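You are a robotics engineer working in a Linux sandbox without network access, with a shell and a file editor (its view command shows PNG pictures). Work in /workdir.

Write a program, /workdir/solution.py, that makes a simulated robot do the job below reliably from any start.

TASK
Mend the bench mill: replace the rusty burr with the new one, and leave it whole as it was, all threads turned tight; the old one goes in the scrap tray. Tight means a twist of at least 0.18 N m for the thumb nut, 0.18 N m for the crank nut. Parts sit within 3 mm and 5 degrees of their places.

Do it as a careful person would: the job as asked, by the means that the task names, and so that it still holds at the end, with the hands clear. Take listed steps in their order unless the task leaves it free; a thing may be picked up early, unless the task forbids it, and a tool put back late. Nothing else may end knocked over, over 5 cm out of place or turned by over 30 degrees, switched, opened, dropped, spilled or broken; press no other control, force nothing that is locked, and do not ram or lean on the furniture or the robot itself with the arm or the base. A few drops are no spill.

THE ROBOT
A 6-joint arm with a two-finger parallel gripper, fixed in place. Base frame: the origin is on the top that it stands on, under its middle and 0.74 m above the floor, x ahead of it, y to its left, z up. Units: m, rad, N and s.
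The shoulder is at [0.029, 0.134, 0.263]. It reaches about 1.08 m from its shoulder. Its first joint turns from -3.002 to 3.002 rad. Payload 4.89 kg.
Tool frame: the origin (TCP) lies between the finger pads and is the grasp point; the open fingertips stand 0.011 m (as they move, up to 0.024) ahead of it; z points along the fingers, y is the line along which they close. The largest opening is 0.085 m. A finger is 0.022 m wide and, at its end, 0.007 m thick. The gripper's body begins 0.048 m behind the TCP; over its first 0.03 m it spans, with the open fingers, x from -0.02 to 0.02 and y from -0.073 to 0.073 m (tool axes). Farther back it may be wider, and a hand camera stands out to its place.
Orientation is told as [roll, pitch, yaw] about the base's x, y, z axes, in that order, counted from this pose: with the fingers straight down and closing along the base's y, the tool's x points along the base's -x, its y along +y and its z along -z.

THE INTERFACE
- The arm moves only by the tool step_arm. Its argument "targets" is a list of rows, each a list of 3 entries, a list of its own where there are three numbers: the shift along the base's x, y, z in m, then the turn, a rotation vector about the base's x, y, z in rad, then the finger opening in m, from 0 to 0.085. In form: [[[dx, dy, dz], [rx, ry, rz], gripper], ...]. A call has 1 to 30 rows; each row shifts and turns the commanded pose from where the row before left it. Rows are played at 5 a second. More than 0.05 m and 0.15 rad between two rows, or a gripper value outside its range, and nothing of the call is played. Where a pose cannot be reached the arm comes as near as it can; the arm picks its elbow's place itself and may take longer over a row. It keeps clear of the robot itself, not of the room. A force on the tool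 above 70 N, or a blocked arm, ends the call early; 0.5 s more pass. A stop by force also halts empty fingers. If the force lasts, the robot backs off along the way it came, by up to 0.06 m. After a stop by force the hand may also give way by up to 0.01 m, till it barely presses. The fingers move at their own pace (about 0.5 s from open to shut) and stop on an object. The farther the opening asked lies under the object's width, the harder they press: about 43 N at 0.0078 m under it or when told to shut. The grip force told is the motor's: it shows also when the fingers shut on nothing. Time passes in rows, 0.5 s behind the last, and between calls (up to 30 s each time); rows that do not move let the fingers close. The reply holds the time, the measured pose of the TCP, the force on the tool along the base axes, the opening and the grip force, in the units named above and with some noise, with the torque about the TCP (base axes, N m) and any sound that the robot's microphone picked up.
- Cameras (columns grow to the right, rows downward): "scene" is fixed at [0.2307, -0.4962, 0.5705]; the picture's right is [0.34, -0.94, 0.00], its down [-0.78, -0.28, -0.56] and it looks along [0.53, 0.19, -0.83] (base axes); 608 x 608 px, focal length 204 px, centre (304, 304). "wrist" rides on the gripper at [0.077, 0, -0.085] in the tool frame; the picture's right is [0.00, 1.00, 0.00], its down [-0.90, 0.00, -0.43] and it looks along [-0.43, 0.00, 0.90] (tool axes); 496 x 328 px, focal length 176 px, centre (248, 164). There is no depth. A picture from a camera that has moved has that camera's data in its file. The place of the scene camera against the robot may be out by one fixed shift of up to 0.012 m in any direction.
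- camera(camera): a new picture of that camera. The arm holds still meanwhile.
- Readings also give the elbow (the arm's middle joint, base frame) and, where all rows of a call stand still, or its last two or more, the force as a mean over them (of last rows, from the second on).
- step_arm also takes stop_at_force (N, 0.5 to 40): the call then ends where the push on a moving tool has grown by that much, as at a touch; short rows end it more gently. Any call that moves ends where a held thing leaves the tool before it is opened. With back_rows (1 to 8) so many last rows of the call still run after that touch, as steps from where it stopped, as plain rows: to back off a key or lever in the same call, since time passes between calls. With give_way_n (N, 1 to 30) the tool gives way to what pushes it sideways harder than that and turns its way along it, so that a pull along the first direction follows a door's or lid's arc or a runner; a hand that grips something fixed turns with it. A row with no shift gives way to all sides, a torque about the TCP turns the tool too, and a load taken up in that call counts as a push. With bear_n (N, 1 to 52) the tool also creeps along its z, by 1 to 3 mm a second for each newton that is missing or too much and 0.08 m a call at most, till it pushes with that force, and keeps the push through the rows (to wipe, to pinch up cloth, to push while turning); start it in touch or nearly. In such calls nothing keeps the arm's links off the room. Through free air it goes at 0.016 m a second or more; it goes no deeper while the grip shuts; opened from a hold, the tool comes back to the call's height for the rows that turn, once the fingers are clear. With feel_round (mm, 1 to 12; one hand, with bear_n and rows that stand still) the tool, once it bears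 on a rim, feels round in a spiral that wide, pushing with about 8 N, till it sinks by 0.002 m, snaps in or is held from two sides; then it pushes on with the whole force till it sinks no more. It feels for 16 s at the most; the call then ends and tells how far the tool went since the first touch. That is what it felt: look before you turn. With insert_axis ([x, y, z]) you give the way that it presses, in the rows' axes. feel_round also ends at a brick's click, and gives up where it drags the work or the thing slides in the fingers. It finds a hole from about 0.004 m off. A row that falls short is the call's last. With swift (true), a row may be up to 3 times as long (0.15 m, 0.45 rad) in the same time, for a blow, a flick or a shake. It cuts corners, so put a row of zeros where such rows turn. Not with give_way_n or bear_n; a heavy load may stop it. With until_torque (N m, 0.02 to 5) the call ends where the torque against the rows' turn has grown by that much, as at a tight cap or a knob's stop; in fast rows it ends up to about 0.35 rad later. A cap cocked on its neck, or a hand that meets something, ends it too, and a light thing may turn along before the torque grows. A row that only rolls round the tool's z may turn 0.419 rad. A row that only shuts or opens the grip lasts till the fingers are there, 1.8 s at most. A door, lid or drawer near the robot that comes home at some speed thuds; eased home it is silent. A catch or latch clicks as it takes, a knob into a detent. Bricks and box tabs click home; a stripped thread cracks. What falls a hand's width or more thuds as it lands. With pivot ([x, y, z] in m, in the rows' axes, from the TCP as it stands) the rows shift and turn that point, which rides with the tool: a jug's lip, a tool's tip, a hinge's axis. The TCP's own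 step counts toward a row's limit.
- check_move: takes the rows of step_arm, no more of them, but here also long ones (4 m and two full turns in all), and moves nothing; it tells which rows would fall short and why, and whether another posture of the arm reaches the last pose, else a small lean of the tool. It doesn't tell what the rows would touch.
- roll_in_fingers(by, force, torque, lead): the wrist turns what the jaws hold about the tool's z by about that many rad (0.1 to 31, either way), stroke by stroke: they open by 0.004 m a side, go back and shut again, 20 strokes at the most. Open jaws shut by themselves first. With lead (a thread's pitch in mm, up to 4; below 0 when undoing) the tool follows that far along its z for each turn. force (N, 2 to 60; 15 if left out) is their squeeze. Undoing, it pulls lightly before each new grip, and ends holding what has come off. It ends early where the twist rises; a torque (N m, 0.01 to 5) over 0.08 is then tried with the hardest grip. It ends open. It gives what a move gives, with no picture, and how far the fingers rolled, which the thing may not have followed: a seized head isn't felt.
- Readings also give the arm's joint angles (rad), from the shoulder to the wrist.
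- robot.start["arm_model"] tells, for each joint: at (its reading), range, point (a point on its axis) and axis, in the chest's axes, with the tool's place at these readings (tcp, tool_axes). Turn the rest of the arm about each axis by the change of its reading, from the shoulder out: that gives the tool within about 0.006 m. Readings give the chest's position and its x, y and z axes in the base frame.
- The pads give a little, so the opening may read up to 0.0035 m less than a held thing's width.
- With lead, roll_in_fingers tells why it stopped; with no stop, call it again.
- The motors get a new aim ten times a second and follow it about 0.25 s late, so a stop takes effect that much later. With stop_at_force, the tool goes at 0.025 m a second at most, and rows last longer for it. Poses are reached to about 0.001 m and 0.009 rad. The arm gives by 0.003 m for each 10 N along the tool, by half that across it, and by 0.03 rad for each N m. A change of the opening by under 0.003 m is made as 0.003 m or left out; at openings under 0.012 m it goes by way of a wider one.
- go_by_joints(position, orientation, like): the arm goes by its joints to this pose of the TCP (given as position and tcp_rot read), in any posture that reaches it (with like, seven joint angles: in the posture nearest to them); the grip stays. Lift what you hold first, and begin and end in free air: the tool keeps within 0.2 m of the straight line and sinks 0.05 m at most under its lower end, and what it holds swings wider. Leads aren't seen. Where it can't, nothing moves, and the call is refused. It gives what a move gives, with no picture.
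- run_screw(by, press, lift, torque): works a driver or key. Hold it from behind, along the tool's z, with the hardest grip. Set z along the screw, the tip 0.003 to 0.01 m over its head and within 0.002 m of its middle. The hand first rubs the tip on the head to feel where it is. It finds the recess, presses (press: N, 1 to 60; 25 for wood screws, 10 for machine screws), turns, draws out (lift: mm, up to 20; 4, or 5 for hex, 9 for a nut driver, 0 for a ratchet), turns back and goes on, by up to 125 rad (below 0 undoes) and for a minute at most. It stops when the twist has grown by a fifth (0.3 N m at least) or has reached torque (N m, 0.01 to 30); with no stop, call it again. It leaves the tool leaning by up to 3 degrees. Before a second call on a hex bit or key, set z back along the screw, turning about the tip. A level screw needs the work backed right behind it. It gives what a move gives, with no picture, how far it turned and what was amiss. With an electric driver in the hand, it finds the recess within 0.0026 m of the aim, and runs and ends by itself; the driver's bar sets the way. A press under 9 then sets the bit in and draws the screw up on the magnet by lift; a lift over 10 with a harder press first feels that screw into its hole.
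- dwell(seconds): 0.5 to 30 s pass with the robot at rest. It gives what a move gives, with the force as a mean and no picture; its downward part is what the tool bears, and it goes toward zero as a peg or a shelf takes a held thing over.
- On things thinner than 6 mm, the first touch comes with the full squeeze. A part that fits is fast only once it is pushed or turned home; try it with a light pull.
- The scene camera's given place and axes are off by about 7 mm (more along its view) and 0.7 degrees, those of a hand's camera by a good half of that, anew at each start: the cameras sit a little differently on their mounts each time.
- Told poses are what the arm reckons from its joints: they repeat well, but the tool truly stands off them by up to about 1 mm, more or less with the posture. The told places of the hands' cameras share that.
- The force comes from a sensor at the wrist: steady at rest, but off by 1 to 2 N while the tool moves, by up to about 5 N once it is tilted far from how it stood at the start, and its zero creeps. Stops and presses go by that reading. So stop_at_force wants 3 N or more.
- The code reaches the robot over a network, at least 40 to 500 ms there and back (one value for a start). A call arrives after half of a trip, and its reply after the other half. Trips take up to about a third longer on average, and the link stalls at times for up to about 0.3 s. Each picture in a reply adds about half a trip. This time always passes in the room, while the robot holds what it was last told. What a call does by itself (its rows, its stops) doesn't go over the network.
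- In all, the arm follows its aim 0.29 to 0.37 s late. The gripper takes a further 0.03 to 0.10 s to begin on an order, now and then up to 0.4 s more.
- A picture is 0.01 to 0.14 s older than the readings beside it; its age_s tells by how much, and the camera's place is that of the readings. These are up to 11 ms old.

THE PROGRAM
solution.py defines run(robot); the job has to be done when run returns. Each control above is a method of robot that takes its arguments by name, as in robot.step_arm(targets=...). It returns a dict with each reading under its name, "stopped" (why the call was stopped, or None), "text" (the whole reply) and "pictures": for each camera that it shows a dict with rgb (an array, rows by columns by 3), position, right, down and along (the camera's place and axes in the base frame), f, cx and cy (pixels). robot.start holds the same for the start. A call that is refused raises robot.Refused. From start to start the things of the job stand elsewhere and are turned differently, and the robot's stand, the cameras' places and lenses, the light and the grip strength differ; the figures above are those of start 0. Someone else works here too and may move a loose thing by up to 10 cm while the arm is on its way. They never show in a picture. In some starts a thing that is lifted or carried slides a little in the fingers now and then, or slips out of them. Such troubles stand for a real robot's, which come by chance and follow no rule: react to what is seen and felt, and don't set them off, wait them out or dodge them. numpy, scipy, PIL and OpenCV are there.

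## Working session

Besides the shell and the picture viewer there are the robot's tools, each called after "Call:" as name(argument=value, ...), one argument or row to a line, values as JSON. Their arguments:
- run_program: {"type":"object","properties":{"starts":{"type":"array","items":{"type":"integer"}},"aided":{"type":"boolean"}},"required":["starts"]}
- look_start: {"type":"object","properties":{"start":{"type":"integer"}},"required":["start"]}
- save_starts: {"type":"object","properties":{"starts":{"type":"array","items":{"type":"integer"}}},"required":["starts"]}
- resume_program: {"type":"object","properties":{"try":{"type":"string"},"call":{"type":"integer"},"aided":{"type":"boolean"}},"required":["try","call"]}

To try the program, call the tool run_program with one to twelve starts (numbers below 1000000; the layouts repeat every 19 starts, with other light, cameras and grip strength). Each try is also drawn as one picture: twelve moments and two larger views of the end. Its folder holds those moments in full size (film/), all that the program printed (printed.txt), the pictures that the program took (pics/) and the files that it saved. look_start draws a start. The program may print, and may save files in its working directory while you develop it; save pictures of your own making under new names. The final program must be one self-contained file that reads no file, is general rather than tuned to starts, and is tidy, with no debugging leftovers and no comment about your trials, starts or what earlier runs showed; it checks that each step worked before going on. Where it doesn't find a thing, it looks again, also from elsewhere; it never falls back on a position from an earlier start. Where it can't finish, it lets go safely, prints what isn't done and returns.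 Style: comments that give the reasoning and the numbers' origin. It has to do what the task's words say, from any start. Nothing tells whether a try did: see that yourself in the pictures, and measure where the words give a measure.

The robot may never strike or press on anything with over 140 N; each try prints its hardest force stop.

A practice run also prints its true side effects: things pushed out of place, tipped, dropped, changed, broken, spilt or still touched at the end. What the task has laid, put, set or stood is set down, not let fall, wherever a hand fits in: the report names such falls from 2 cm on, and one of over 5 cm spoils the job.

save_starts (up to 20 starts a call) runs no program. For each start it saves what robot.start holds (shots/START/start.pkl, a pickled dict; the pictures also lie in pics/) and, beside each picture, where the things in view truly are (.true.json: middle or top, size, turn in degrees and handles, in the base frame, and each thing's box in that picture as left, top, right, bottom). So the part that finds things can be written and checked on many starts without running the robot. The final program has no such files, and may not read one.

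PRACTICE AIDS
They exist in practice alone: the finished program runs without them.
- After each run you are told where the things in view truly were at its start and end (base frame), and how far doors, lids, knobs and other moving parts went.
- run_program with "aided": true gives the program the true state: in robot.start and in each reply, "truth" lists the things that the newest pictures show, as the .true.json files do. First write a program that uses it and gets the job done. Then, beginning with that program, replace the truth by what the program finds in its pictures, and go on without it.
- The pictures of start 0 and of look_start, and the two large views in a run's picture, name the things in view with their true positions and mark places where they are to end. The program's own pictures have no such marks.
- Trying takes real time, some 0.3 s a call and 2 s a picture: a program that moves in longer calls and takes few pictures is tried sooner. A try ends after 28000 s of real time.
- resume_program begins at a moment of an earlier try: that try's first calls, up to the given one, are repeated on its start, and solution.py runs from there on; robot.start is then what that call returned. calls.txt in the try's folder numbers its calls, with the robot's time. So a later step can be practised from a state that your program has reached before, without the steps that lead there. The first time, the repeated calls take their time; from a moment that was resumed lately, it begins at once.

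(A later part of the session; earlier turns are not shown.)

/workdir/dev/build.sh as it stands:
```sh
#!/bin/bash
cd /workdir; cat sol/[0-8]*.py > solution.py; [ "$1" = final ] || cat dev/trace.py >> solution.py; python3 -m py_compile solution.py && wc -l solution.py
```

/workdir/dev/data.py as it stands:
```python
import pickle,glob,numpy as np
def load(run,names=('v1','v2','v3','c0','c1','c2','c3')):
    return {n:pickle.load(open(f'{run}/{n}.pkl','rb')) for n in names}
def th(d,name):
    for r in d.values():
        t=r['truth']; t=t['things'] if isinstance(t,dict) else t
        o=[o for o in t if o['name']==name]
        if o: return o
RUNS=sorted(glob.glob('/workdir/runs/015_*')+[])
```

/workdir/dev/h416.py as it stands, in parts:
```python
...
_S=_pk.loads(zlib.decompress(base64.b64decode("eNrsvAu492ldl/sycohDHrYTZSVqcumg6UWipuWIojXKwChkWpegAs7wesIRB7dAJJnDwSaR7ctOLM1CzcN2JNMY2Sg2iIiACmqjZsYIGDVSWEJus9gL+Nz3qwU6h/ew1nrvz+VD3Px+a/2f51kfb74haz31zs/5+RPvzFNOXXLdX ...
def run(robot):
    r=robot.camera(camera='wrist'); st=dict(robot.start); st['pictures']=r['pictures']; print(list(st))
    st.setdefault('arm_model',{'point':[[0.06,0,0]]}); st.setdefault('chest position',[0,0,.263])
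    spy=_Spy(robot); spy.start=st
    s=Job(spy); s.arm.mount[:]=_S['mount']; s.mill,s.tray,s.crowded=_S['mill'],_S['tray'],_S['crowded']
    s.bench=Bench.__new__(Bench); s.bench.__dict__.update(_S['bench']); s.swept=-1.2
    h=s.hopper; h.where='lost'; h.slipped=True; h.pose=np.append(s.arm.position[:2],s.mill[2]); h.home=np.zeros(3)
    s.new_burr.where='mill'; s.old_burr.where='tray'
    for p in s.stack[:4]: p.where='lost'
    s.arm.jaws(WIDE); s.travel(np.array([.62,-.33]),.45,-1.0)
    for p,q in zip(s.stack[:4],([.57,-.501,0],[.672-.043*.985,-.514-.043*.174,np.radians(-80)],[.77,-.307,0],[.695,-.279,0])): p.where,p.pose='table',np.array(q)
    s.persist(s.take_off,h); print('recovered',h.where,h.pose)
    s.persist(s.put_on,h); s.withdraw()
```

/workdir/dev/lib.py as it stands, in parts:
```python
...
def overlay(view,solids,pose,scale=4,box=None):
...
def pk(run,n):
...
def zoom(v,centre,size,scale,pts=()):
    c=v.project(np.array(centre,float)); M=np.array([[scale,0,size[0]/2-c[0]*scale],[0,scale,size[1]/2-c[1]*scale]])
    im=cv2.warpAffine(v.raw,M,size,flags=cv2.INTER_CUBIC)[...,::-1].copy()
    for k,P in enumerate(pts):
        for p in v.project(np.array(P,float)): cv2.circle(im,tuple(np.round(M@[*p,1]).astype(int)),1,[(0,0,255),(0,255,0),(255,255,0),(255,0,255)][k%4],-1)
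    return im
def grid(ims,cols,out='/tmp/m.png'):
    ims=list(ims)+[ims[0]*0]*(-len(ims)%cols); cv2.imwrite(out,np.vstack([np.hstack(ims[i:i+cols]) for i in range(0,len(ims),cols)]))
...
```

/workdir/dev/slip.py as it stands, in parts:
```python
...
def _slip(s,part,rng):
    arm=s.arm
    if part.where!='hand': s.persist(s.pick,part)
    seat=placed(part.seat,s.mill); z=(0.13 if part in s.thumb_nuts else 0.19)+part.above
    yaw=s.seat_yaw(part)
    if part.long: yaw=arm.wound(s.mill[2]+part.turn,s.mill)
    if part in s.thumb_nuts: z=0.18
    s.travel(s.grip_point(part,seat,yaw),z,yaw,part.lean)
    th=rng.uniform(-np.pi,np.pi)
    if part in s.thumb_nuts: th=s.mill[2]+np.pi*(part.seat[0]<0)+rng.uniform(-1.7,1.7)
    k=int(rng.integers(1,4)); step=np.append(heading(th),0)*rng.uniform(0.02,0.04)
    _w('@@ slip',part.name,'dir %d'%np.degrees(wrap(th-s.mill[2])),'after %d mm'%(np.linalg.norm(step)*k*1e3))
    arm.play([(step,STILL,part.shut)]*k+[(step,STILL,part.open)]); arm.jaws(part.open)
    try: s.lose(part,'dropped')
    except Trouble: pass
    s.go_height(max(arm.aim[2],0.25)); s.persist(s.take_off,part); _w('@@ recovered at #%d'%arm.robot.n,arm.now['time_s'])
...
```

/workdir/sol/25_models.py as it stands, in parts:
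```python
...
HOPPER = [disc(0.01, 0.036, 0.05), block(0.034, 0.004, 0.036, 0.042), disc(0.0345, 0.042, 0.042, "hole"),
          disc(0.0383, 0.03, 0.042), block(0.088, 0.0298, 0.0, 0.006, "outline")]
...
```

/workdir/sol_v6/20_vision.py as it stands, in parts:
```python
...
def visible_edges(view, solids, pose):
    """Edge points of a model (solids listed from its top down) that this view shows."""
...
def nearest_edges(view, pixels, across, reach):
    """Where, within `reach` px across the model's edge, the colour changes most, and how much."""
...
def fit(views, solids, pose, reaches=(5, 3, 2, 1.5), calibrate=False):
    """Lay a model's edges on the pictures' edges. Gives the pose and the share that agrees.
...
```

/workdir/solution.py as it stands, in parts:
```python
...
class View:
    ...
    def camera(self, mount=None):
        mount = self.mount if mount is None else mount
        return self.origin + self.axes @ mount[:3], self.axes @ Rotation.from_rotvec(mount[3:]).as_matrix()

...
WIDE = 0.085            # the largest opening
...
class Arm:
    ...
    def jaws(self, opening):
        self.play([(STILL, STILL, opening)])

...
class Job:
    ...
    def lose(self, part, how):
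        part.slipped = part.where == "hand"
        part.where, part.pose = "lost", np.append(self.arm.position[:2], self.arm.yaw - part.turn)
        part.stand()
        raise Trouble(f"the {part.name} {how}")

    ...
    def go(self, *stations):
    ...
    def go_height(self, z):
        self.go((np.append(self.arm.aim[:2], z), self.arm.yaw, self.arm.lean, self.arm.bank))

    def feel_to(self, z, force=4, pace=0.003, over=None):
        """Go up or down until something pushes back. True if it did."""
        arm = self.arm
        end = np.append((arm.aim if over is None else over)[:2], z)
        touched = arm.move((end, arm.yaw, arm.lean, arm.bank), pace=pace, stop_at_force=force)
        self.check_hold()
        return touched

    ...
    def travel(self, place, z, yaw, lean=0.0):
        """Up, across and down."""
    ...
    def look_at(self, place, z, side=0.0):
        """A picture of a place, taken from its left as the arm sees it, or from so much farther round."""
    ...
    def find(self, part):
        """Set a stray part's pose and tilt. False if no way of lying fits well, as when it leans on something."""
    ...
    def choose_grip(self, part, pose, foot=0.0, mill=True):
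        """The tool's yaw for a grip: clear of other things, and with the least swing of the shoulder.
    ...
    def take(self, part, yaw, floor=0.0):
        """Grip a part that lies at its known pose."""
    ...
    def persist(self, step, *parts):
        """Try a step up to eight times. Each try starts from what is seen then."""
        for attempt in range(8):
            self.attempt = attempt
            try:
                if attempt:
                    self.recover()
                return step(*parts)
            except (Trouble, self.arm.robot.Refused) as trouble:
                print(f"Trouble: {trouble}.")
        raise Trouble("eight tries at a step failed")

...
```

View /workdir/runs/047_start416/film.png

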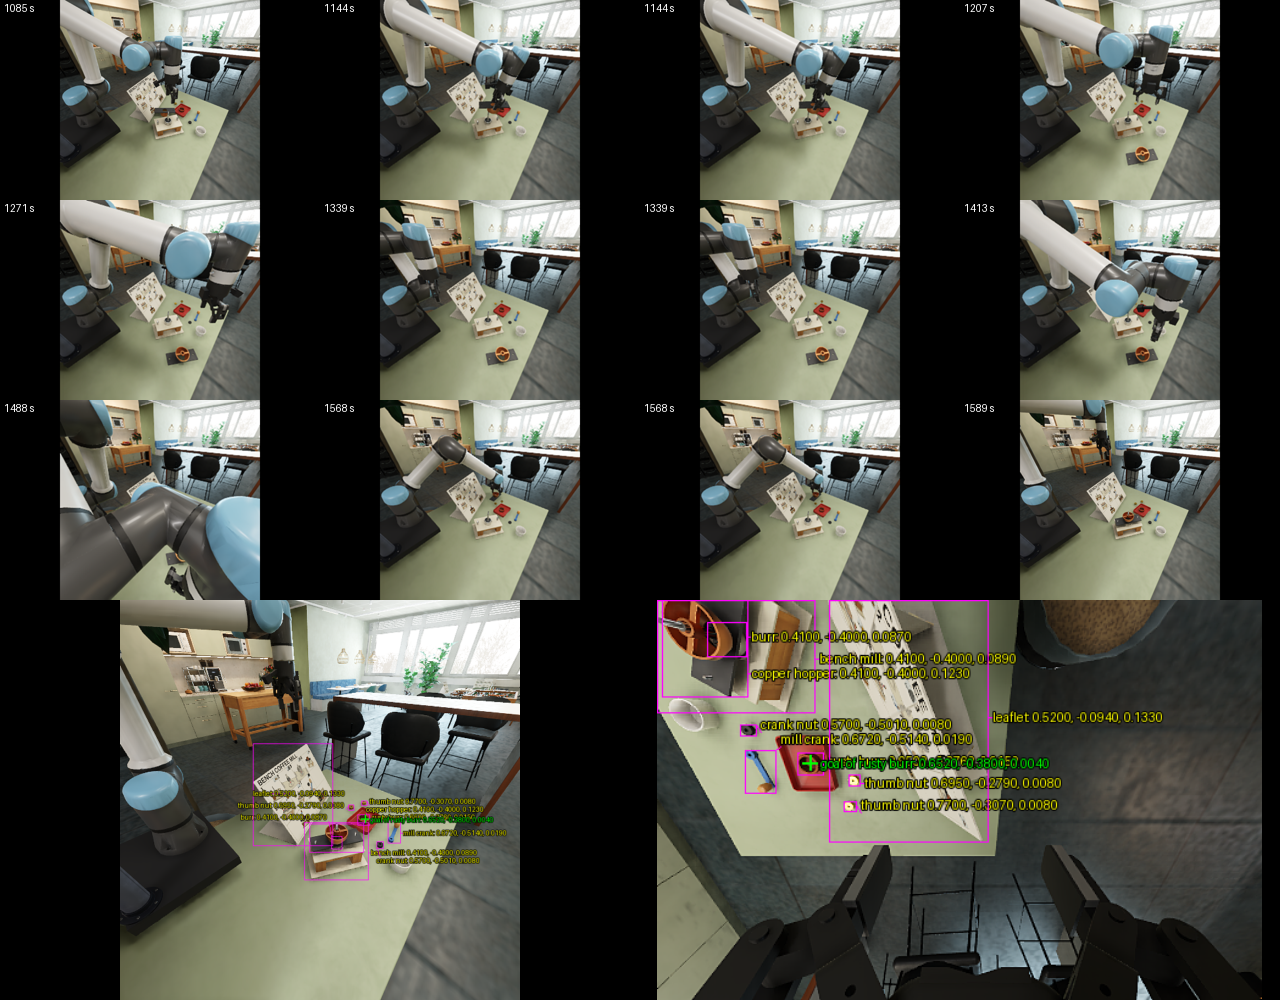

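```bash
cd /workdir; awk '/^#52 /{f=1} /^#66 /{exit} f' runs/047_start416/trace.txt | grep -v "^#.*go<" | cut -c1-150 | awk '/fit/{k++; if(k%3!=1) next} {print}' | grep -v "search sightings<colours\|search sightings<examine" | head -50
```

```text
#52 PIC look_at<lookouts ('copper hopper', [0.314, -0.581, 0.025], -39.0, 0)
   search sightings<candidates [(1.0, [313.0, -574.0, 320.0]), (0.63, [301.0, -596.0, 305.0])]
   search sightings<candidates [(0.84, [336.0, -565.0, 320.0]), (0.54, [340.0, -543.0, 305.0])]
   search sightings<candidates [(0.57, [360.0, -559.0, 320.0]), (0.5, [348.0, -537.0, 315.0])]
   search sightings<candidates [(0.44, [358.0, -573.0, 275.0]), (0.46, [372.0, -549.0, 320.0])]
   search sightings<candidates [(0.43, [384.0, -561.0, 280.0]), (0.38, [362.0, -557.0, 240.0])]
   search sightings<candidates [(0.79, [329.0, -562.0, 320.0]), (0.75, [311.0, -596.0, 285.0])]
   search sightings<candidates [(0.72, [332.0, -583.0, 270.0]), (0.62, [310.0, -589.0, 255.0])]
   search sightings<candidates [(0.69, [356.0, -577.0, 280.0]), (0.65, [352.0, -553.0, 275.0])]
   search sightings<candidates [(0.67, [368.0, -565.0, 270.0]), (0.61, [344.0, -567.0, 390.0])]
   search sightings<candidates [(0.62, [396.0, -539.0, 280.0]), (0.59, [372.0, -545.0, 395.0])]
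   search sightings<candidates [(1.0, [305.0, -586.0, 310.0]), (0.77, [327.0, -584.0, 320.0])]
   search sightings<candidates [(0.81, [328.0, -563.0, 325.0]), (0.72, [350.0, -575.0, 320.0])]
   search sightings<candidates [(0.65, [346.0, -577.0, 245.0]), (0.64, [350.0, -555.0, 325.0])]
   search sightings<candidates [(0.64, [356.0, -561.0, 230.0]), (0.53, [378.0, -559.0, 235.0])]
   search sightings<candidates [(0.57, [374.0, -553.0, 230.0]), (0.56, [396.0, -537.0, 240.0])]
   search sightings<candidates [(0.84, [437.0, -698.0, 355.0]), (0.82, [461.0, -700.0, 360.0])]
   search sightings<candidates [(0.69, [340.0, -541.0, 320.0]), (0.67, [364.0, -561.0, 320.0])]
   search sightings<candidates [(0.61, [424.0, -601.0, 310.0]), (0.63, [380.0, -599.0, 255.0])]
   search sightings<candidates [(0.73, [210.0, -223.0, 380.0]), (0.73, [214.0, -247.0, 320.0])]
   search sightings<candidates [(0.88, [214.0, -255.0, 365.0]), (0.86, [348.0, -601.0, 385.0])]
#55 PIC circle_over<examine
#57 PIC circle_over<examine
#59 PIC circle_over<examine
   fit examine<find [ 309.1 -576.1  325.3] -> [ 313.75 -580.61  321.2 ] 0.74 [-4.2 -3.7 -1.2 -1.1  1.5  1.7]
   fit examine<find [ 308.1 -574.4  325.3] -> [ 313.76 -580.6   321.21] 0.75 [-4.2 -3.7 -1.2 -1.1  1.5  1.7]
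   fit examine<find [ 310.1 -577.8  325.3] -> [ 313.74 -580.59  321.21] 0.74 [-4.2 -3.7 -1.2 -1.1  1.5  1.7]
   fit examine<find [ 314.1 -582.4  320.3] -> [ 313.76 -580.62  321.18] 0.73 [-4.2 -3.7 -1.2 -1.1  1.5  1.7]
   fit examine<find [ 312.1 -585.8  320.3] -> [ 313.76 -580.62  321.2 ] 0.74 [-4.2 -3.7 -1.2 -1.1  1.5  1.7]
   fit examine<find [ 317.1 -582.1  325.3] -> [ 313.76 -580.64  321.2 ] 0.74 [-4.2 -3.7 -1.2 -1.1  1.5  1.7]
   fit examine<find [ 313.1 -582.1  325.3] -> [ 313.74 -580.63  321.21] 0.74 [-4.2 -3.7 -1.2 -1.1  1.5  1.7]
   fit examine<find [ 325.1 -570.1  325.3] -> [ 320.43 -566.94  328.54] 0.17 [-4.2 -3.7 -1.2 -1.1  1.5  1.7]
   fit examine<find [ 324.1 -568.4  325.3] -> [ 322.02 -566.28  327.02] 0.16 [-4.2 -3.7 -1.2 -1.1  1.5  1.7]
   fit examine<find [ 326.1 -571.8  325.3] -> [ 320.13 -566.94  328.82] 0.17 [-4.2 -3.7 -1.2 -1.1  1.5  1.7]
   fit examine<find [ 318.1 -566.4  320.3] -> [ 321.81 -570.6   319.5 ] 0.14 [-4.2 -3.7 -1.2 -1.1  1.5  1.7]
   fit examine<find [ 316.1 -569.8  320.3] -> [ 321.41 -571.78  318.24] 0.16 [-4.2 -3.7 -1.2 -1.1  1.5  1.7]
   fit examine<find [ 329.1 -574.1  305.3] -> [ 323.87 -574.65  306.17] 0.18 [-4.2 -3.7 -1.2 -1.1  1.5  1.7]
   fit examine<find [ 325.1 -574.1  305.3] -> [ 324.17 -575.38  306.49] 0.18 [-4.2 -3.7 -1.2 -1.1  1.5  1.7]
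   fit examine<find [ 305.1 -592.1  315.3] -> [ 306.58 -591.76  321.03] 0.31 [-4.2 -3.7 -1.2 -1.1  1.5  1.7]
   fit examine<find [ 304.1 -590.4  315.3] -> [ 306.5  -591.48  320.95] 0.31 [-4.2 -3.7 -1.2 -1.1  1.5  1.7]
   fit examine<find [ 306.1 -593.8  315.3] -> [ 304.08 -593.19  318.62] 0.28 [-4.2 -3.7 -1.2 -1.1  1.5  1.7]
   fit examine<find [ 302.1 -586.4  325.3] -> [ 303.75 -589.13  321.07] 0.32 [-4.2 -3.7 -1.2 -1.1  1.5  1.7]
   fit examine<find [ 300.1 -589.8  325.3] -> [ 303.55 -589.29  321.17] 0.31 [-4.2 -3.7 -1.2 -1.1  1.5  1.7]
   fit examine<find [ 307.1 -594.1  320.3] -> [ 306.66 -591.47  321.  ] 0.33 [-4.2 -3.7 -1.2 -1.1  1.5  1.7]
   fit examine<find [ 303.1 -594.1  320.3] -> [ 306.57 -591.49  321.02] 0.32 [-4.2 -3.7 -1.2 -1.1  1.5  1.7]
   fit examine<find [ 291.1 -558.1  320.3] -> [ 296.04 -566.42  321.3 ] 0.28 [-4.2 -3.7 -1.2 -1.1  1.5  1.7]
   fit examine<find [ 290.1 -556.4  320.3] -> [ 290.36 -561.69  321.33] 0.24 [-4.2 -3.7 -1.2 -1.1  1.5  1.7]
   fit examine<find [ 292.1 -559.8  320.3] -> [ 296.08 -566.43  321.3 ] 0.29 [-4.2 -3.7 -1.2 -1.1  1.5  1.7]
#63 PIC circle_over<examine ('leaflet', [0.52, -0.094, 0.133], 20.0, 0)
#65 PIC circle_over<examine
```

```bash
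cd /workdir; grep "fit spot<pick\|fit hover\|fit see_between" runs/047_start416/trace.txt | cut -c1-130 | awk 'NR%4==1' | head; cat > /tmp/a.py <<'E'
exec(open('/workdir/dev/lib.py').read())
V=[pk('047_start416',n) for n in (55,57,59)]
p,q=fit(V,HOPPER,np.array([.3137,-.5806,np.radians(321.2)]),(5,3,2,1.5)); print(p,q)
for v in V:
    print([(i,len(px),round(float(np.mean((abs(np.sum((nearest_edges(v,px,ac,1.5)[0]-px)*ac,1))<.8)&(nearest_edges(v,px,ac,1.5)[1]>.1))),2)) for i,pts,px,ac in visible_edges(v,HOPPER,p)])
grid([overlay(v,HOPPER,p,4,(600,500)) for v in V],3)
m=V[0].mount.copy()
for v in V: v.mount=m
print(fit(V,HOPPER,p,(5,3,2,1.5),True),m*1e3)
E
python3 /tmp/a.py; grep -h "@@ examine.*hopper" runs/*/trace.txt | cut -c1-90 | grep -E "\[\([0-9.]+, 0, 0" | cut -d' ' -f5 | tr '\n' ' '
```

```text
   fit hover<put_on [ 409.7 -401.4  326.9] -> [ 409.8  -400.8   326.84] 0.99 
   fit spot<pick [ 808.2 -198.8  365.1] -> [ 809.99 -201.8   364.96] 1.00 
   fit see_between_fingers<put_on [ 409.8 -400.8  326.8] -> [ 408.6  -402.06  326.84] 0.99 
   fit see_between_fingers<put_on [ 406.8 -400.8  326.8] -> [ 408.59 -402.05  326.83] 0.99 
[ 0.31 -0.58  5.61] 0.7315270935960592
[(2, 57, 0.81), (4, 77, 0.77)]
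[(2, 58, 0.48), (4, 76, 0.55)]
[(2, 57, 0.95), (4, 80, 0.82)]
(array([ 0.31, -0.58,  5.61]), 1.0) [-2.94 -4.17 -2.57 -1.79  1.62  1.41]
[(0.243, [(0.218, [(0.21, [(0.229, [(0.59, [(0.993, [(0.973, [(0.592, [(0.592, [(0.596, [(0.594, [(0.592, [(0.596, [(0.594, [(0.594, [(0.594, [(0.592, [(0.596, [(0.596, [(0.594, [(0.6, [(0.594, [(0.162, [(0.191, [(0.582, [(0.582, [(0.578, [(0.582, [(0.577, [(0.578, [(0.297, [(1.0, [(0.953, [(0.946, [(1.0, 
```

View /tmp/m.png

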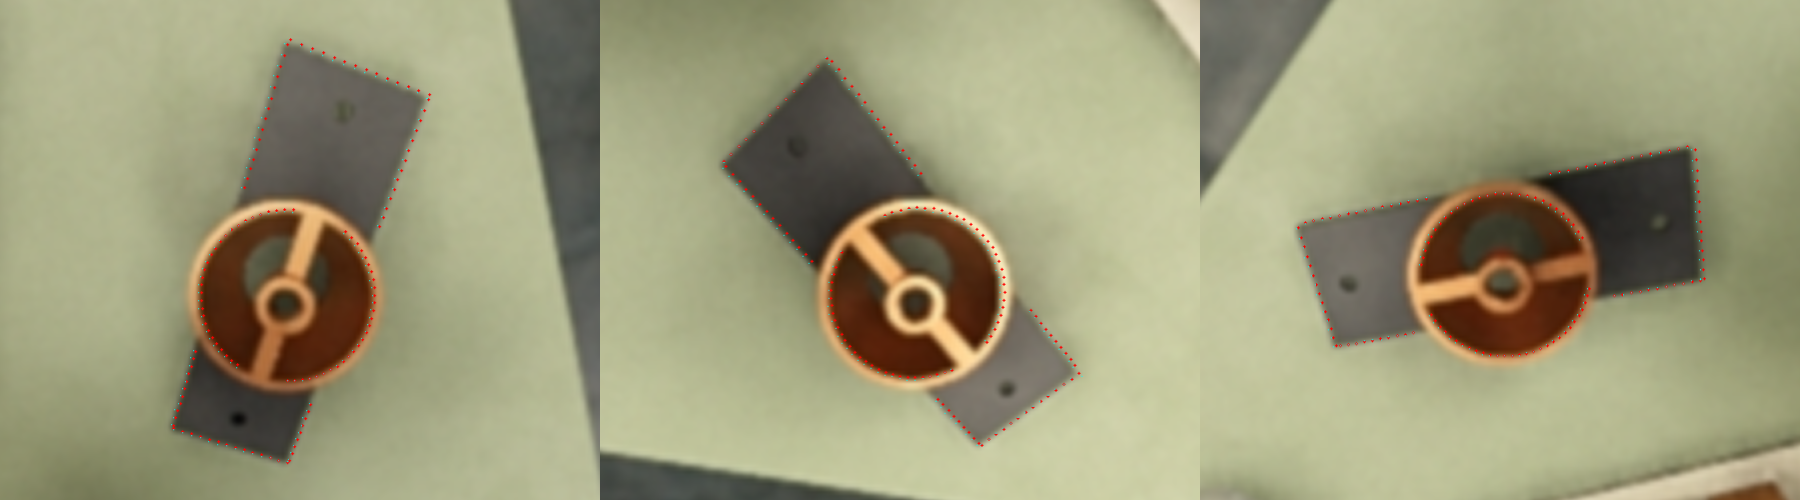

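```bash
cd /workdir; python3 - <<'E'
s=open('dev/h416.py').read()
s=s.replace("s.arm.mount[:]=_S['mount']","s.arm.mount[:]=np.array([-2.94,-4.17,-2.57,-1.79,1.62,1.41])*1e-3")
i=s.index("    s.persist(s.take_off,h)")
s=s[:i]+'''    arm=s.arm
    for place,dl,db in _CASES:
        s.find(h); print('found',h.tilt,h.prop,h.pose,_truth(s,'copper hopper'))
        s.take(h,s.choose_grip(h,h.pose)); s.feel_to(arm.aim[2]+0.02,14)
        y,l=arm.yaw,arm.lean; s.travel(np.array(place),0.1,y,l); s.go((np.append(place,0.1),y,l-dl,db)); s.feel_to(0.01,3); arm.jaws(WIDE); s.go_height(0.15)
        try: s.lose(h,'put askew')
        except Trouble: pass
        h.slipped=True
    s.look_at(h.pose,0.3); print('now',_truth(s,'copper hopper'))
    s.persist(s.take_off,h); s.look_at(h.pose,0.3); print('recovered',h.where,h.pose,_truth(s,'copper hopper'))
def _truth(s,name):
    t=s.arm.robot.r.camera(camera='wrist').get('truth') or []; t=t['things'] if isinstance(t,dict) else t
    return [(o['centre'],o['yaw'],o['tilt']) for o in t if o['name']==name and o['centre'][2]<0.3]
'''
open('dev/h416b.py','w').write(s)
E
dev/build.sh; cat dev/h416b.py >> solution.py; echo "_CASES=[((.33,-.56),0.3,0.0)]" >> solution.py; python3 -m py_compile solution.py
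```

```text
1627 solution.py
```

Call:
resume_program(
  try="045_start416",
  call=431,
  aided=true,
)

```text
start 416: the program crashed; ended at 2984 s after 759 calls; force stops 0; side effects: none; picture: runs/048_start416/film.png
truly, at the start (base frame, m): bench mill middle [0.41, -0.4, 0.089], turned -33.0 degrees; burr middle [0.205, -0.38, 0.011], turned 43.0 degrees; copper hopper middle [0.41, -0.4, 0.123], turned -33.0 degrees; mill crank middle [0.433, -0.365, 0.173], turned 57.0 degrees; thumb nut middle [0.35, -0.361, 0.112], turned -33.0 degrees; thumb nut middle [0.471, -0.439, 0.112], turned -33.0 degrees; crank nut middle [0.41, -0.4, 0.174], turned -33.0 degrees; rusty burr middle [0.41, -0.4, 0.087], turned -33.0 degrees; burr scrap top [0.652, -0.38, 0.004], turned 0.0 degrees; leaflet middle [0.52, -0.094, 0.133], turned 20.0 degrees
truly, at the end (base frame, m): bench mill middle [0.41, -0.4, 0.089], turned -33.0 degrees; grinding cone middle [0.41, -0.4, 0.086], turned -33.0 degrees; burr middle [0.41, -0.4, 0.087], turned -39.0 degrees; copper hopper middle [0.411, -0.642, 0.027], turned 111.0 degrees; mill crank middle [0.672, -0.514, 0.019], turned 10.0 degrees; thumb nut middle [0.77, -0.307, 0.008], turned 40.0 degrees; thumb nut middle [0.695, -0.279, 0.008], turned 51.0 degrees; crank nut middle [0.57, -0.501, 0.008], turned -175.0 degrees; rusty burr middle [0.65, -0.376, 0.015], turned -7.0 degrees; burr scrap top [0.652, -0.38, 0.004], turned 0.0 degrees; white grounds cup middle [0.537, -0.595, 0.019], turned -14.0 degrees; scrap tray middle [0.652, -0.38, 0.013], turned 0.0 degrees
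['stopped', 'text', 'time_s', 'position', 'tcp_rot', 'contact_force', 'mean force', 'moment', 'width', 'grasp_force', 'joint angles', 'elbow', "joints allow a turn about the tool's z of", 'chest position', 'chest axes', 'truth', 'pictures', 'arm_model']
found 3.141592653589793 0.0 [ 0.513  -0.2866  5.4458] []
now [([0.369, -0.606, 0.003], -48.0, 162)]
Trouble: what the fingers hold does not come up.
Trouble: the fingers met something on the way down to the hopper.
Trouble: the hopper is nowhere to be seen.
Trouble: the hopper is nowhere to be seen.
Trouble: the hopper is nowhere to be seen.
Trouble: the hopper is nowhere to be seen.
Trouble: the hopper is nowhere to be seen.
Trouble: the hopper is nowhere to be seen.
Traceback (most recent call last):
  File "solution.py", line 1651, in run
    s.persist(s.take_off,h); s.look_at(h.pose,0.3); print('recovered',h.where,h.pose,_truth(s,'copper hopper'))
    ~~~~~~~~~^^^^^^^^^^^^^^
  File "solution.py", line 1620, in _p
    return _persist(s,step,*parts)
  File "solution.py", line 1523, in persist
    raise Trouble("eight tries at a step failed")
<run_path>.Trouble: eight tries at a step failed
```

```bash
cd /workdir; T=runs/048_start416/trace.txt; n=$(grep -n "== take_off" $T | cut -d: -f1); tail -n +$n $T | grep -v "^   fit\|^   search" | sed -E "s/\('(bench mill|grinding cone|burr|mill crank|thumb nut|crank nut|rusty burr|burr scrap|leaflet|scrap tray|white grounds cup)'[^)]*\)//g" | cut -c1-175 | grep -v "go<travel\|PIC circle_over<examine *$" | head -40; tail -n +$n $T | grep "fit examine" | head -84 | sort -k12 -n -r | awk '{for(i=1;i<=NF;i++) if($i ~ /^0\.[0-9][0-9]$/) print $i, $0}' | sort -r | head -5 | cut -c1-120
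```

```text
== take_off hopper
#31 PIC look_at<lookouts ('copper hopper', [0.377, -0.615, 0.003], -48.0, 162)
#34 PIC circle_over<examine ('copper hopper', [0.391, -0.632, 0.003], -48.0, 162)
#36 PIC circle_over<examine ('copper hopper', [0.411, -0.654, 0.003], -48.0, 162)
#38 PIC circle_over<examine ('copper hopper', [0.412, -0.644, 0.03], 111.0, 52)
#57 PIC look_at<lookouts
#83 PIC look_at<lookouts
#109 PIC look_at<lookouts
#111 PIC look_at<lookouts
#137 1433.9 feel_to<lower_fingers [ 411.8 -642.2   38.1] [-0.005, -0.002, -1.424] F [-0.4, -0.4, 1.4] Mz 0.0 w 0.0851 j1 -1.251 stop_at_force   
#138 1435.7 grasp<take [ 409.7 -642.7   39.3] [-0.01, -0.002, -1.428] F [-6.2, 0.0, 1.8] Mz -0.1 w 0.0762 j1 -1.253    
#139 1437.1 feel_to<retrieve [ 409.7 -642.7   39.4] [-0.007, -0.002, -1.429] F [-2.2, -1.9, -0.7] Mz -0.42 w 0.0762 j1 -1.255 stop_at_force stopped in row 4: the force on the 
!! TROUBLE what the fingers hold does not come up
#140 1438.2 recover<persist [ 411.6 -641.9   39.4] [-0.007, -0.003, -1.429] F [-0.2, 0.5, -0.5] Mz -0.01 w 0.0851 j1 -1.251    
#141 1440.9 feel_to<recover [ 411.9 -641.7   69.2] [0.005, -0.006, -1.429] F [-0.1, -0.2, -0.8] Mz -0.03 w 0.0851 j1 -1.255 stop_at_force   
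#142 1442.6 go<go_height [ 412.  -641.6  250.1] [0.005, -0.006, -1.429] F [0.3, -0.2, -0.8] Mz 0.0 w 0.0851 j1 -1.255    
#144 PIC look_at<lookouts
#170 PIC look_at<lookouts
#180 PIC look_at<lookouts
#183 1546.8 feel_to<travel [ 217.5 -223.1  232.5] [0.005, -0.003, 2.721] F [-0.6, -0.3, 0.1] Mz -0.01 w 0.0851 j1 -1.463 stop_at_force   
#207 PIC look_at<lookouts
#209 PIC look_at<lookouts
#235 1677.5 feel_to<lower_fingers [ 419.1 -641.2   76.3] [-0.003, 0.628, 0.141] F [-1.2, 5.5, 9.1] Mz 0.01 w 0.0861 j1 -1.061 stop_at_force stopped in row 7: the force on the 
!! TROUBLE the fingers met something on the way down to the hopper
#236 1678.4 recover<persist [ 419.2 -640.9   75.3] [0.0, 0.628, 0.145] F [-2.3, 0.7, 2.2] Mz -0.08 w 0.0861 j1 -1.061    
#237 1681.1 feel_to<recover [ 418.9 -640.9  104.3] [0.013, 0.627, 0.152] F [-1.5, -0.3, -1.1] Mz -0.05 w 0.0851 j1 -1.063 stop_at_force   
#238 1682.6 go<go_height [ 418.8 -641.   248. ] [0.012, 0.625, 0.152] F [-1.3, -0.5, -0.5] Mz -0.06 w 0.0851 j1 -1.063    
#240 PIC look_at<lookouts ('copper hopper', [0.411, -0.642, 0.027], 111.0, 56)
#266 PIC look_at<lookouts
#268 PIC look_at<lookouts
#271 1769.8 feel_to<travel [ 219.6 -229.6  230.4] [0.002, -0.002, 2.736] F [-0.1, -0.1, 0.8] Mz 0.01 w 0.0851 j1 -1.461 stop_at_force   
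#284 1801.9 feel_to<travel [ 235.8 -201.4  240.8] [0.007, 0.0, 0.724] F [0.0, 1.0, -0.2] Mz 0.01 w 0.0851 j1 -1.374 stop_at_force   
#289 1812.4 feel_to<travel [ 213.6 -203.1  230.1] [0.002, 0.0, 2.725] F [-0.7, -0.3, -0.2] Mz 0.0 w 0.0851 j1 -1.477 stop_at_force   
#297 PIC look_at<lookouts
#299 PIC look_at<lookouts
!! TROUBLE the hopper is nowhere to be seen
#323 1897.9 recover<persist [ 429.3 -666.   229.2] [0.009, -0.004, 0.862] F [0.4, 0.2, 0.3] Mz -0.01 w 0.0851 j1 -1.241    
#324 1900.6 feel_to<recover [ 429.4 -666.2  259. ] [0.009, -0.004, 0.862] F [-0.5, -0.1, -0.8] Mz 0.0 w 0.0851 j1 -1.241 stop_at_force   
#325 1901.5 go<go_height [ 429.4 -666.2  258.9] [0.009, -0.004, 0.862] F [-0.6, -0.4, -0.6] Mz -0.01 w 0.0851 j1 -1.241    
#328 PIC look_at<lookouts
0.32    fit examine<find [ 387.6 -621.9  302. ] -> [ 390.21 -619.21  306.21] 0.32 [-2.9 -4.2 -2.6 -1.8  1.6  1.4]
0.27    fit examine<find [ 386.6 -620.2  302. ] -> [ 388.2  -617.87  306.96] 0.27 [-2.9 -4.2 -2.6 -1.8  1.6  1.4]
0.27    fit examine<find [ 385.6 -611.9  312. ] -> [ 388.2  -617.87  306.98] 0.27 [-2.9 -4.2 -2.6 -1.8  1.6  1.4]
0.27    fit examine<find [ 384.6 -613.6  312. ] -> [ 388.23 -617.83  306.92] 0.27 [-2.9 -4.2 -2.6 -1.8  1.6  1.4]
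0.23    fit examine<find [ 413.6 -641.9  277. ] -> [ 410.22 -640.98  284.59] 0.23 [-2.9 -4.2 -2.6 -1.8  1.6  1.4]
```

```bash
cd /workdir; T=runs/048_start416/trace.txt; grep -v "^   fit\|^   search" $T | sed -n 8,26p | cut -c1-170; cat > /tmp/a.py <<'E'
exec(open('/workdir/dev/lib.py').read())
grid([zoom(pk('048_start416',n),[.39,-.62,.02],(450,380),3.2) for n in (28,31,34,36,38,57,144,240)],4)
E
python3 /tmp/a.py
```

```text
#9 PIC circle_over<examine
#10 1108.0 go<travel [ 511.5 -282.6  230.9] [0.007, 0.0, -0.817] F [0.0, 0.0, 0.0] Mz -0.01 w 0.0851 j1 -0.817    
#11 PIC circle_over<examine
#12 1113.1 go<travel [ 511.2 -282.9  231.1] [0.003, -0.005, 1.276] F [-0.2, 0.5, -0.2] Mz -0.02 w 0.0851 j1 -0.817    
#13 PIC circle_over<examine
#16 1118.9 go<travel [ 514.8 -288.3  231.2] [0.002, 0.31, -0.839] F [0.2, 0.2, 1.5] Mz 0.0 w 0.0851 j1 -0.82    
#17 1125.6 feel_to<travel [ 515.  -288.3  141.4] [0.002, 0.31, -0.839] F [0.8, 1.0, 1.7] Mz 0.04 w 0.0851 j1 -0.82 stop_at_force   
#18 1128.9 feel_to<travel [ 515.2 -288.3  102.2] [0.002, 0.31, -0.839] F [0.8, 0.0, 1.4] Mz 0.0 w 0.0851 j1 -0.819 stop_at_force   
#19 1133.0 feel_to<lower_fingers [ 515.  -288.1   52.6] [0.002, 0.31, -0.839] F [0.2, -0.1, 2.1] Mz 0.01 w 0.0851 j1 -0.819 stop_at_force   
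#20 1134.1 grasp<take [ 514.5 -288.6   52.8] [0.002, 0.31, -0.839] F [0.4, 0.8, 2.3] Mz -0.01 w 0.0602 j1 -0.82    
#21 1136.2 feel_to [ 514.2 -288.3   72.2] [0.002, 0.31, -0.839] F [0.1, 0.6, -3.1] Mz -0.01 w 0.0602 j1 -0.82 stop_at_force   
#22 1143.0 go<travel [ 422.4 -424.1  246. ] [0.002, 0.31, -0.839] F [0.9, 0.9, -2.9] Mz 0.03 w 0.0602 j1 -1.075    
#23 1149.5 go<travel [ 329.6 -559.9  100.6] [0.002, 0.31, -0.839] F [0.7, 0.0, -1.2] Mz 0.0 w 0.0602 j1 -1.288    
#24 1150.8 go [ 329.7 -559.7  100.9] [0.007, 0.014, -0.838] F [-0.4, 0.3, -3.9] Mz -0.02 w 0.0602 j1 -1.339    
#25 1154.8 feel_to [ 329.8 -559.9   54.5] [0.007, 0.016, -0.838] F [-0.3, -0.8, -1.6] Mz -0.01 w 0.0602 j1 -1.339 stop_at_force stopped in row 17: the force on the tool c
#26 1156.0  [ 329.8 -559.9   54.4] [0.007, 0.016, -0.838] F [-0.2, 0.7, 0.3] Mz -0.02 w 0.0851 j1 -1.339    
#27 1157.2 go<go_height [ 329.6 -559.9  149.9] [-0.003, 0.014, -0.837] F [0.1, -0.5, 0.1] Mz -0.02 w 0.0851 j1 -1.335    
!! TROUBLE the hopper put askew
#28 1162.4 go<travel [ 410.9 -520.8  299.8] [-0.007, -0.002, -2.695] F [-0.9, 0.1, -0.7] Mz -0.02 w 0.0851 j1 -1.192    Traceback (most recent call last):
  File "/tmp/a.py", line 2, in <module>
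    grid([zoom(pk('048_start416',n),[.39,-.62,.02],(450,380),3.2) for n in (28,31,34,36,38,57,144,240)],4)
               ~~^^^^^^^^^^^^^^^^^^
  File "<string>", line 28, in pk
FileNotFoundError: [Errno 2] No such file or directory: '/workdir/runs/048_start416/p0028.pkl'
```

View /tmp/m.png

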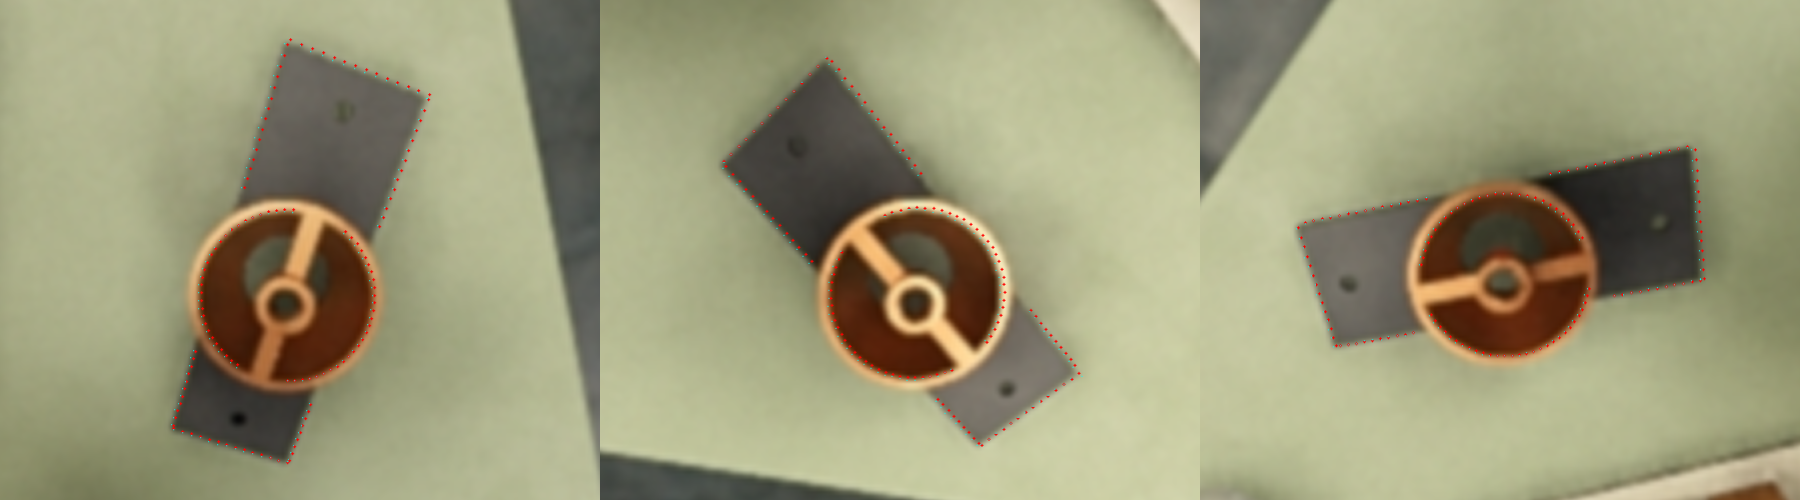

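```bash
cd /workdir; cat > /tmp/a.py <<'E'
exec(open('/workdir/dev/lib.py').read())
grid([zoom(pk('048_start416',n),[.39,-.62,.02],(450,380),3.2) for n in (31,34,36,38,57,83,144,240)],4)
E
python3 /tmp/a.py
```

```text
(no output)
```

View /tmp/m.png

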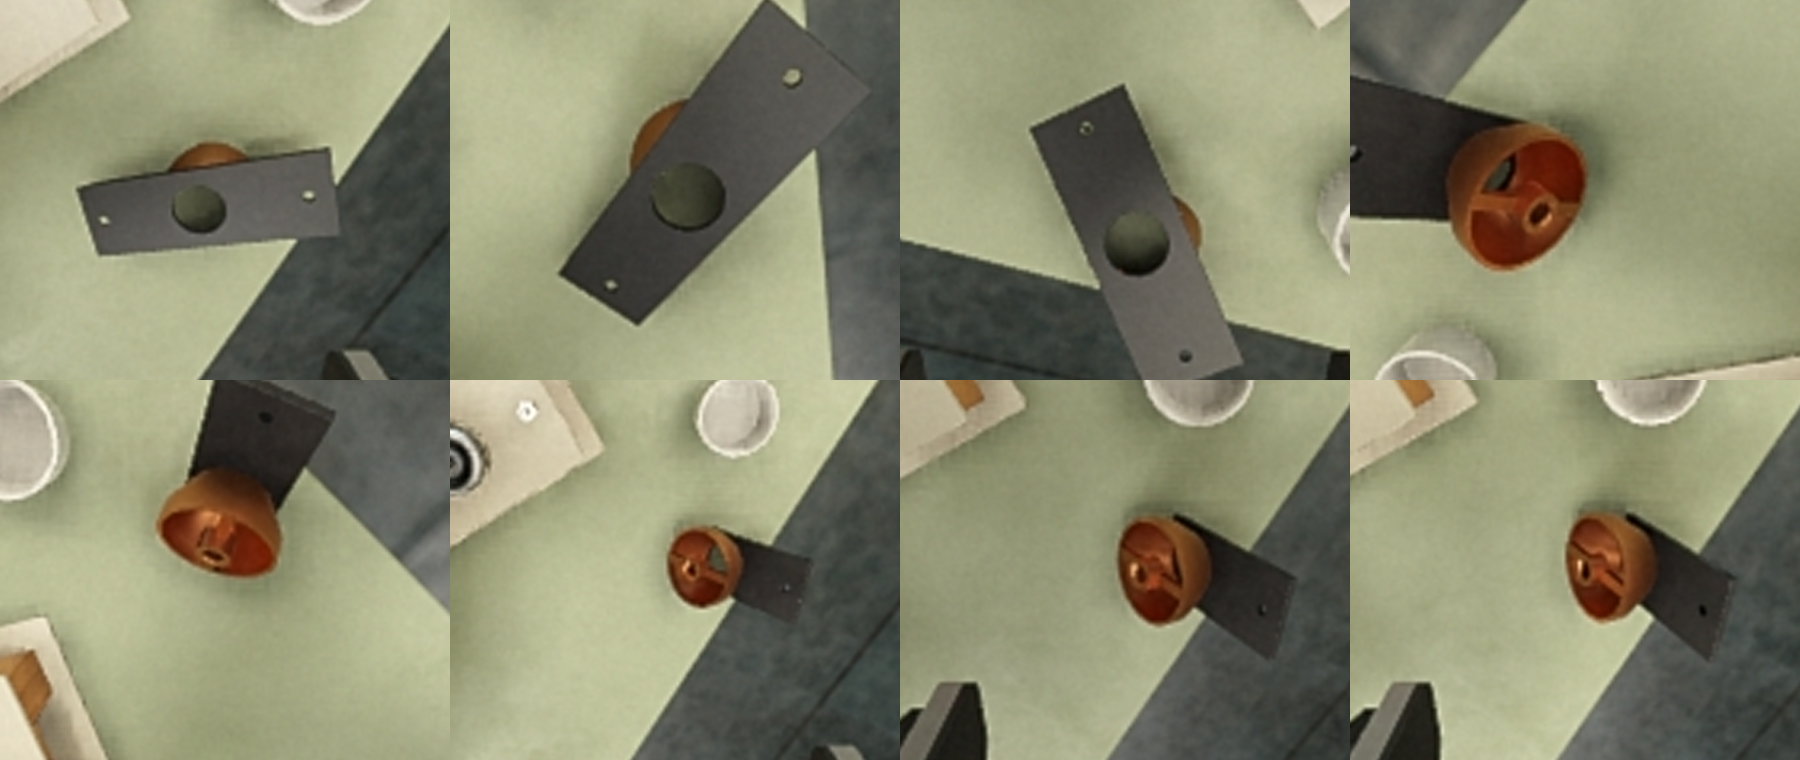

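```bash
cd /workdir; dev/build.sh; sed -i 's/for attempt in range(8):/for attempt in range(3):/' solution.py; cat dev/h416b.py >> solution.py; echo "_CASES=[((.30,-.52),0.0,0.29)]" >> solution.py; python3 -m py_compile solution.py
```

```text
1627 solution.py
```

Call:
resume_program(
  try="045_start416",
  call=431,
  aided=true,
)

```text
start 416: the simulator could not run this start; take another
```

```bash
cd /workdir; ls runs | tail -3; ls runs/049* 2>/dev/null | head -20; cat runs/049*/printed.txt 2>/dev/null | cut -c1-200; grep -v "^   fit\|^   search" runs/049*/trace.txt 2>/dev/null | tail -12 | cut -c1-170
```

```text
047_start416
048_start416
049_start416
p0005.pkl
p0009.pkl
p0011.pkl
p0013.pkl
pics
printed.txt
solution.py
trace.txt
['stopped', 'text', 'time_s', 'position', 'tcp_rot', 'contact_force', 'mean force', 'moment', 'width', 'grasp_force', 'joint angles', 'elbow', "joints allow a turn about the tool's z of", 'chest posit
found 3.141592653589793 0.0 [ 0.5129 -0.2866  5.4466] []
#3 1093.3 go<travel [ 494.4 -329.3  310.2] [0.004, 0.002, -2.384] F [-0.1, 0.2, 0.7] Mz -0.02 w 0.0851 j1 -0.897    
#4 1094.8 feel_to<travel [ 494.4 -329.1  300. ] [0.002, 0.002, -2.382] F [-0.6, -0.1, 0.2] Mz -0.01 w 0.0851 j1 -0.897 stop_at_force   
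#5 PIC look_at<lookouts
#7 1097.5 go<travel [ 511.  -282.7  300.3] [0.004, -0.002, -2.908] F [-0.4, -1.0, 0.5] Mz -0.03 w 0.0851 j1 -0.812    
#8 1103.0 feel_to<travel [ 511.1 -282.6  231.2] [0.004, -0.002, -2.908] F [-0.3, -0.1, 1.1] Mz 0.01 w 0.0851 j1 -0.813 stop_at_force   
#9 PIC circle_over<examine
#10 1108.0 go<travel [ 511.2 -282.3  230.8] [0.007, 0.0, -0.813] F [0.1, 0.0, -0.1] Mz -0.01 w 0.0851 j1 -0.817    
#11 PIC circle_over<examine
#12 1113.1 go<travel [ 511.1 -282.9  231.4] [0.004, -0.003, 1.278] F [0.1, 0.4, -0.4] Mz -0.02 w 0.0851 j1 -0.815    
#13 PIC circle_over<examine
#16 1119.1 go<travel [ 514.6 -288.4  231.6] [0.003, 0.313, -0.839] F [0.4, 0.6, 2.2] Mz 0.01 w 0.0851 j1 -0.822    
#17 1125.8 feel_to<travel [ 514.9 -288.3  141.4] [0.004, 0.313, -0.838] F [0.8, -0.3, 2.3] Mz 0.0 w 0.0851 j1 -0.82 stop_at_force   
```

Call:
resume_program(
  try="045_start416",
  call=431,
  aided=true,
)

```text
start 416: the program crashed; ended at 2123 s after 433 calls; force stops 0; side effects: none; picture: runs/050_start416/film.png
truly, at the start (base frame, m): bench mill middle [0.41, -0.4, 0.089], turned -33.0 degrees; burr middle [0.205, -0.38, 0.011], turned 43.0 degrees; copper hopper middle [0.41, -0.4, 0.123], turned -33.0 degrees; mill crank middle [0.433, -0.365, 0.173], turned 57.0 degrees; thumb nut middle [0.35, -0.361, 0.112], turned -33.0 degrees; thumb nut middle [0.471, -0.439, 0.112], turned -33.0 degrees; crank nut middle [0.41, -0.4, 0.174], turned -33.0 degrees; rusty burr middle [0.41, -0.4, 0.087], turned -33.0 degrees; burr scrap top [0.652, -0.38, 0.004], turned 0.0 degrees; leaflet middle [0.52, -0.094, 0.133], turned 20.0 degrees
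truly, at the end (base frame, m): bench mill middle [0.411, -0.399, 0.089], turned -34.0 degrees; grinding cone middle [0.411, -0.399, 0.086], turned -33.0 degrees; burr middle [0.411, -0.399, 0.087], turned -40.0 degrees; copper hopper middle [0.324, -0.494, -0.022], turned -53.0 degrees; mill crank middle [0.672, -0.514, 0.019], turned 10.0 degrees; crank nut middle [0.57, -0.501, 0.008], turned -175.0 degrees; white grounds cup middle [0.537, -0.595, 0.019], turned -14.0 degrees
['stopped', 'text', 'time_s', 'position', 'tcp_rot', 'contact_force', 'mean force', 'moment', 'width', 'grasp_force', 'joint angles', 'elbow', "joints allow a turn about the tool's z of", 'chest position', 'chest axes', 'truth', 'pictures', 'arm_model']
found 3.141592653589793 0.0 [ 0.5131 -0.2867  5.4464] []
now [([0.241, -0.556, -0.016], -53.0, 169)]
Trouble: the hopper is not where the fingers shut.
Trouble: the hopper is not where the fingers shut.
Trouble: the hopper is not where the fingers shut.
Traceback (most recent call last):
  File "solution.py", line 1651, in run
    s.persist(s.take_off,h); s.look_at(h.pose,0.3); print('recovered',h.where,h.pose,_truth(s,'copper hopper'))
    ~~~~~~~~~^^^^^^^^^^^^^^
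  File "solution.py", line 1620, in _p
    return _persist(s,step,*parts)
  File "solution.py", line 1523, in persist
    raise Trouble("eight tries at a step failed")
<run_path>.Trouble: eight tries at a step failed
```

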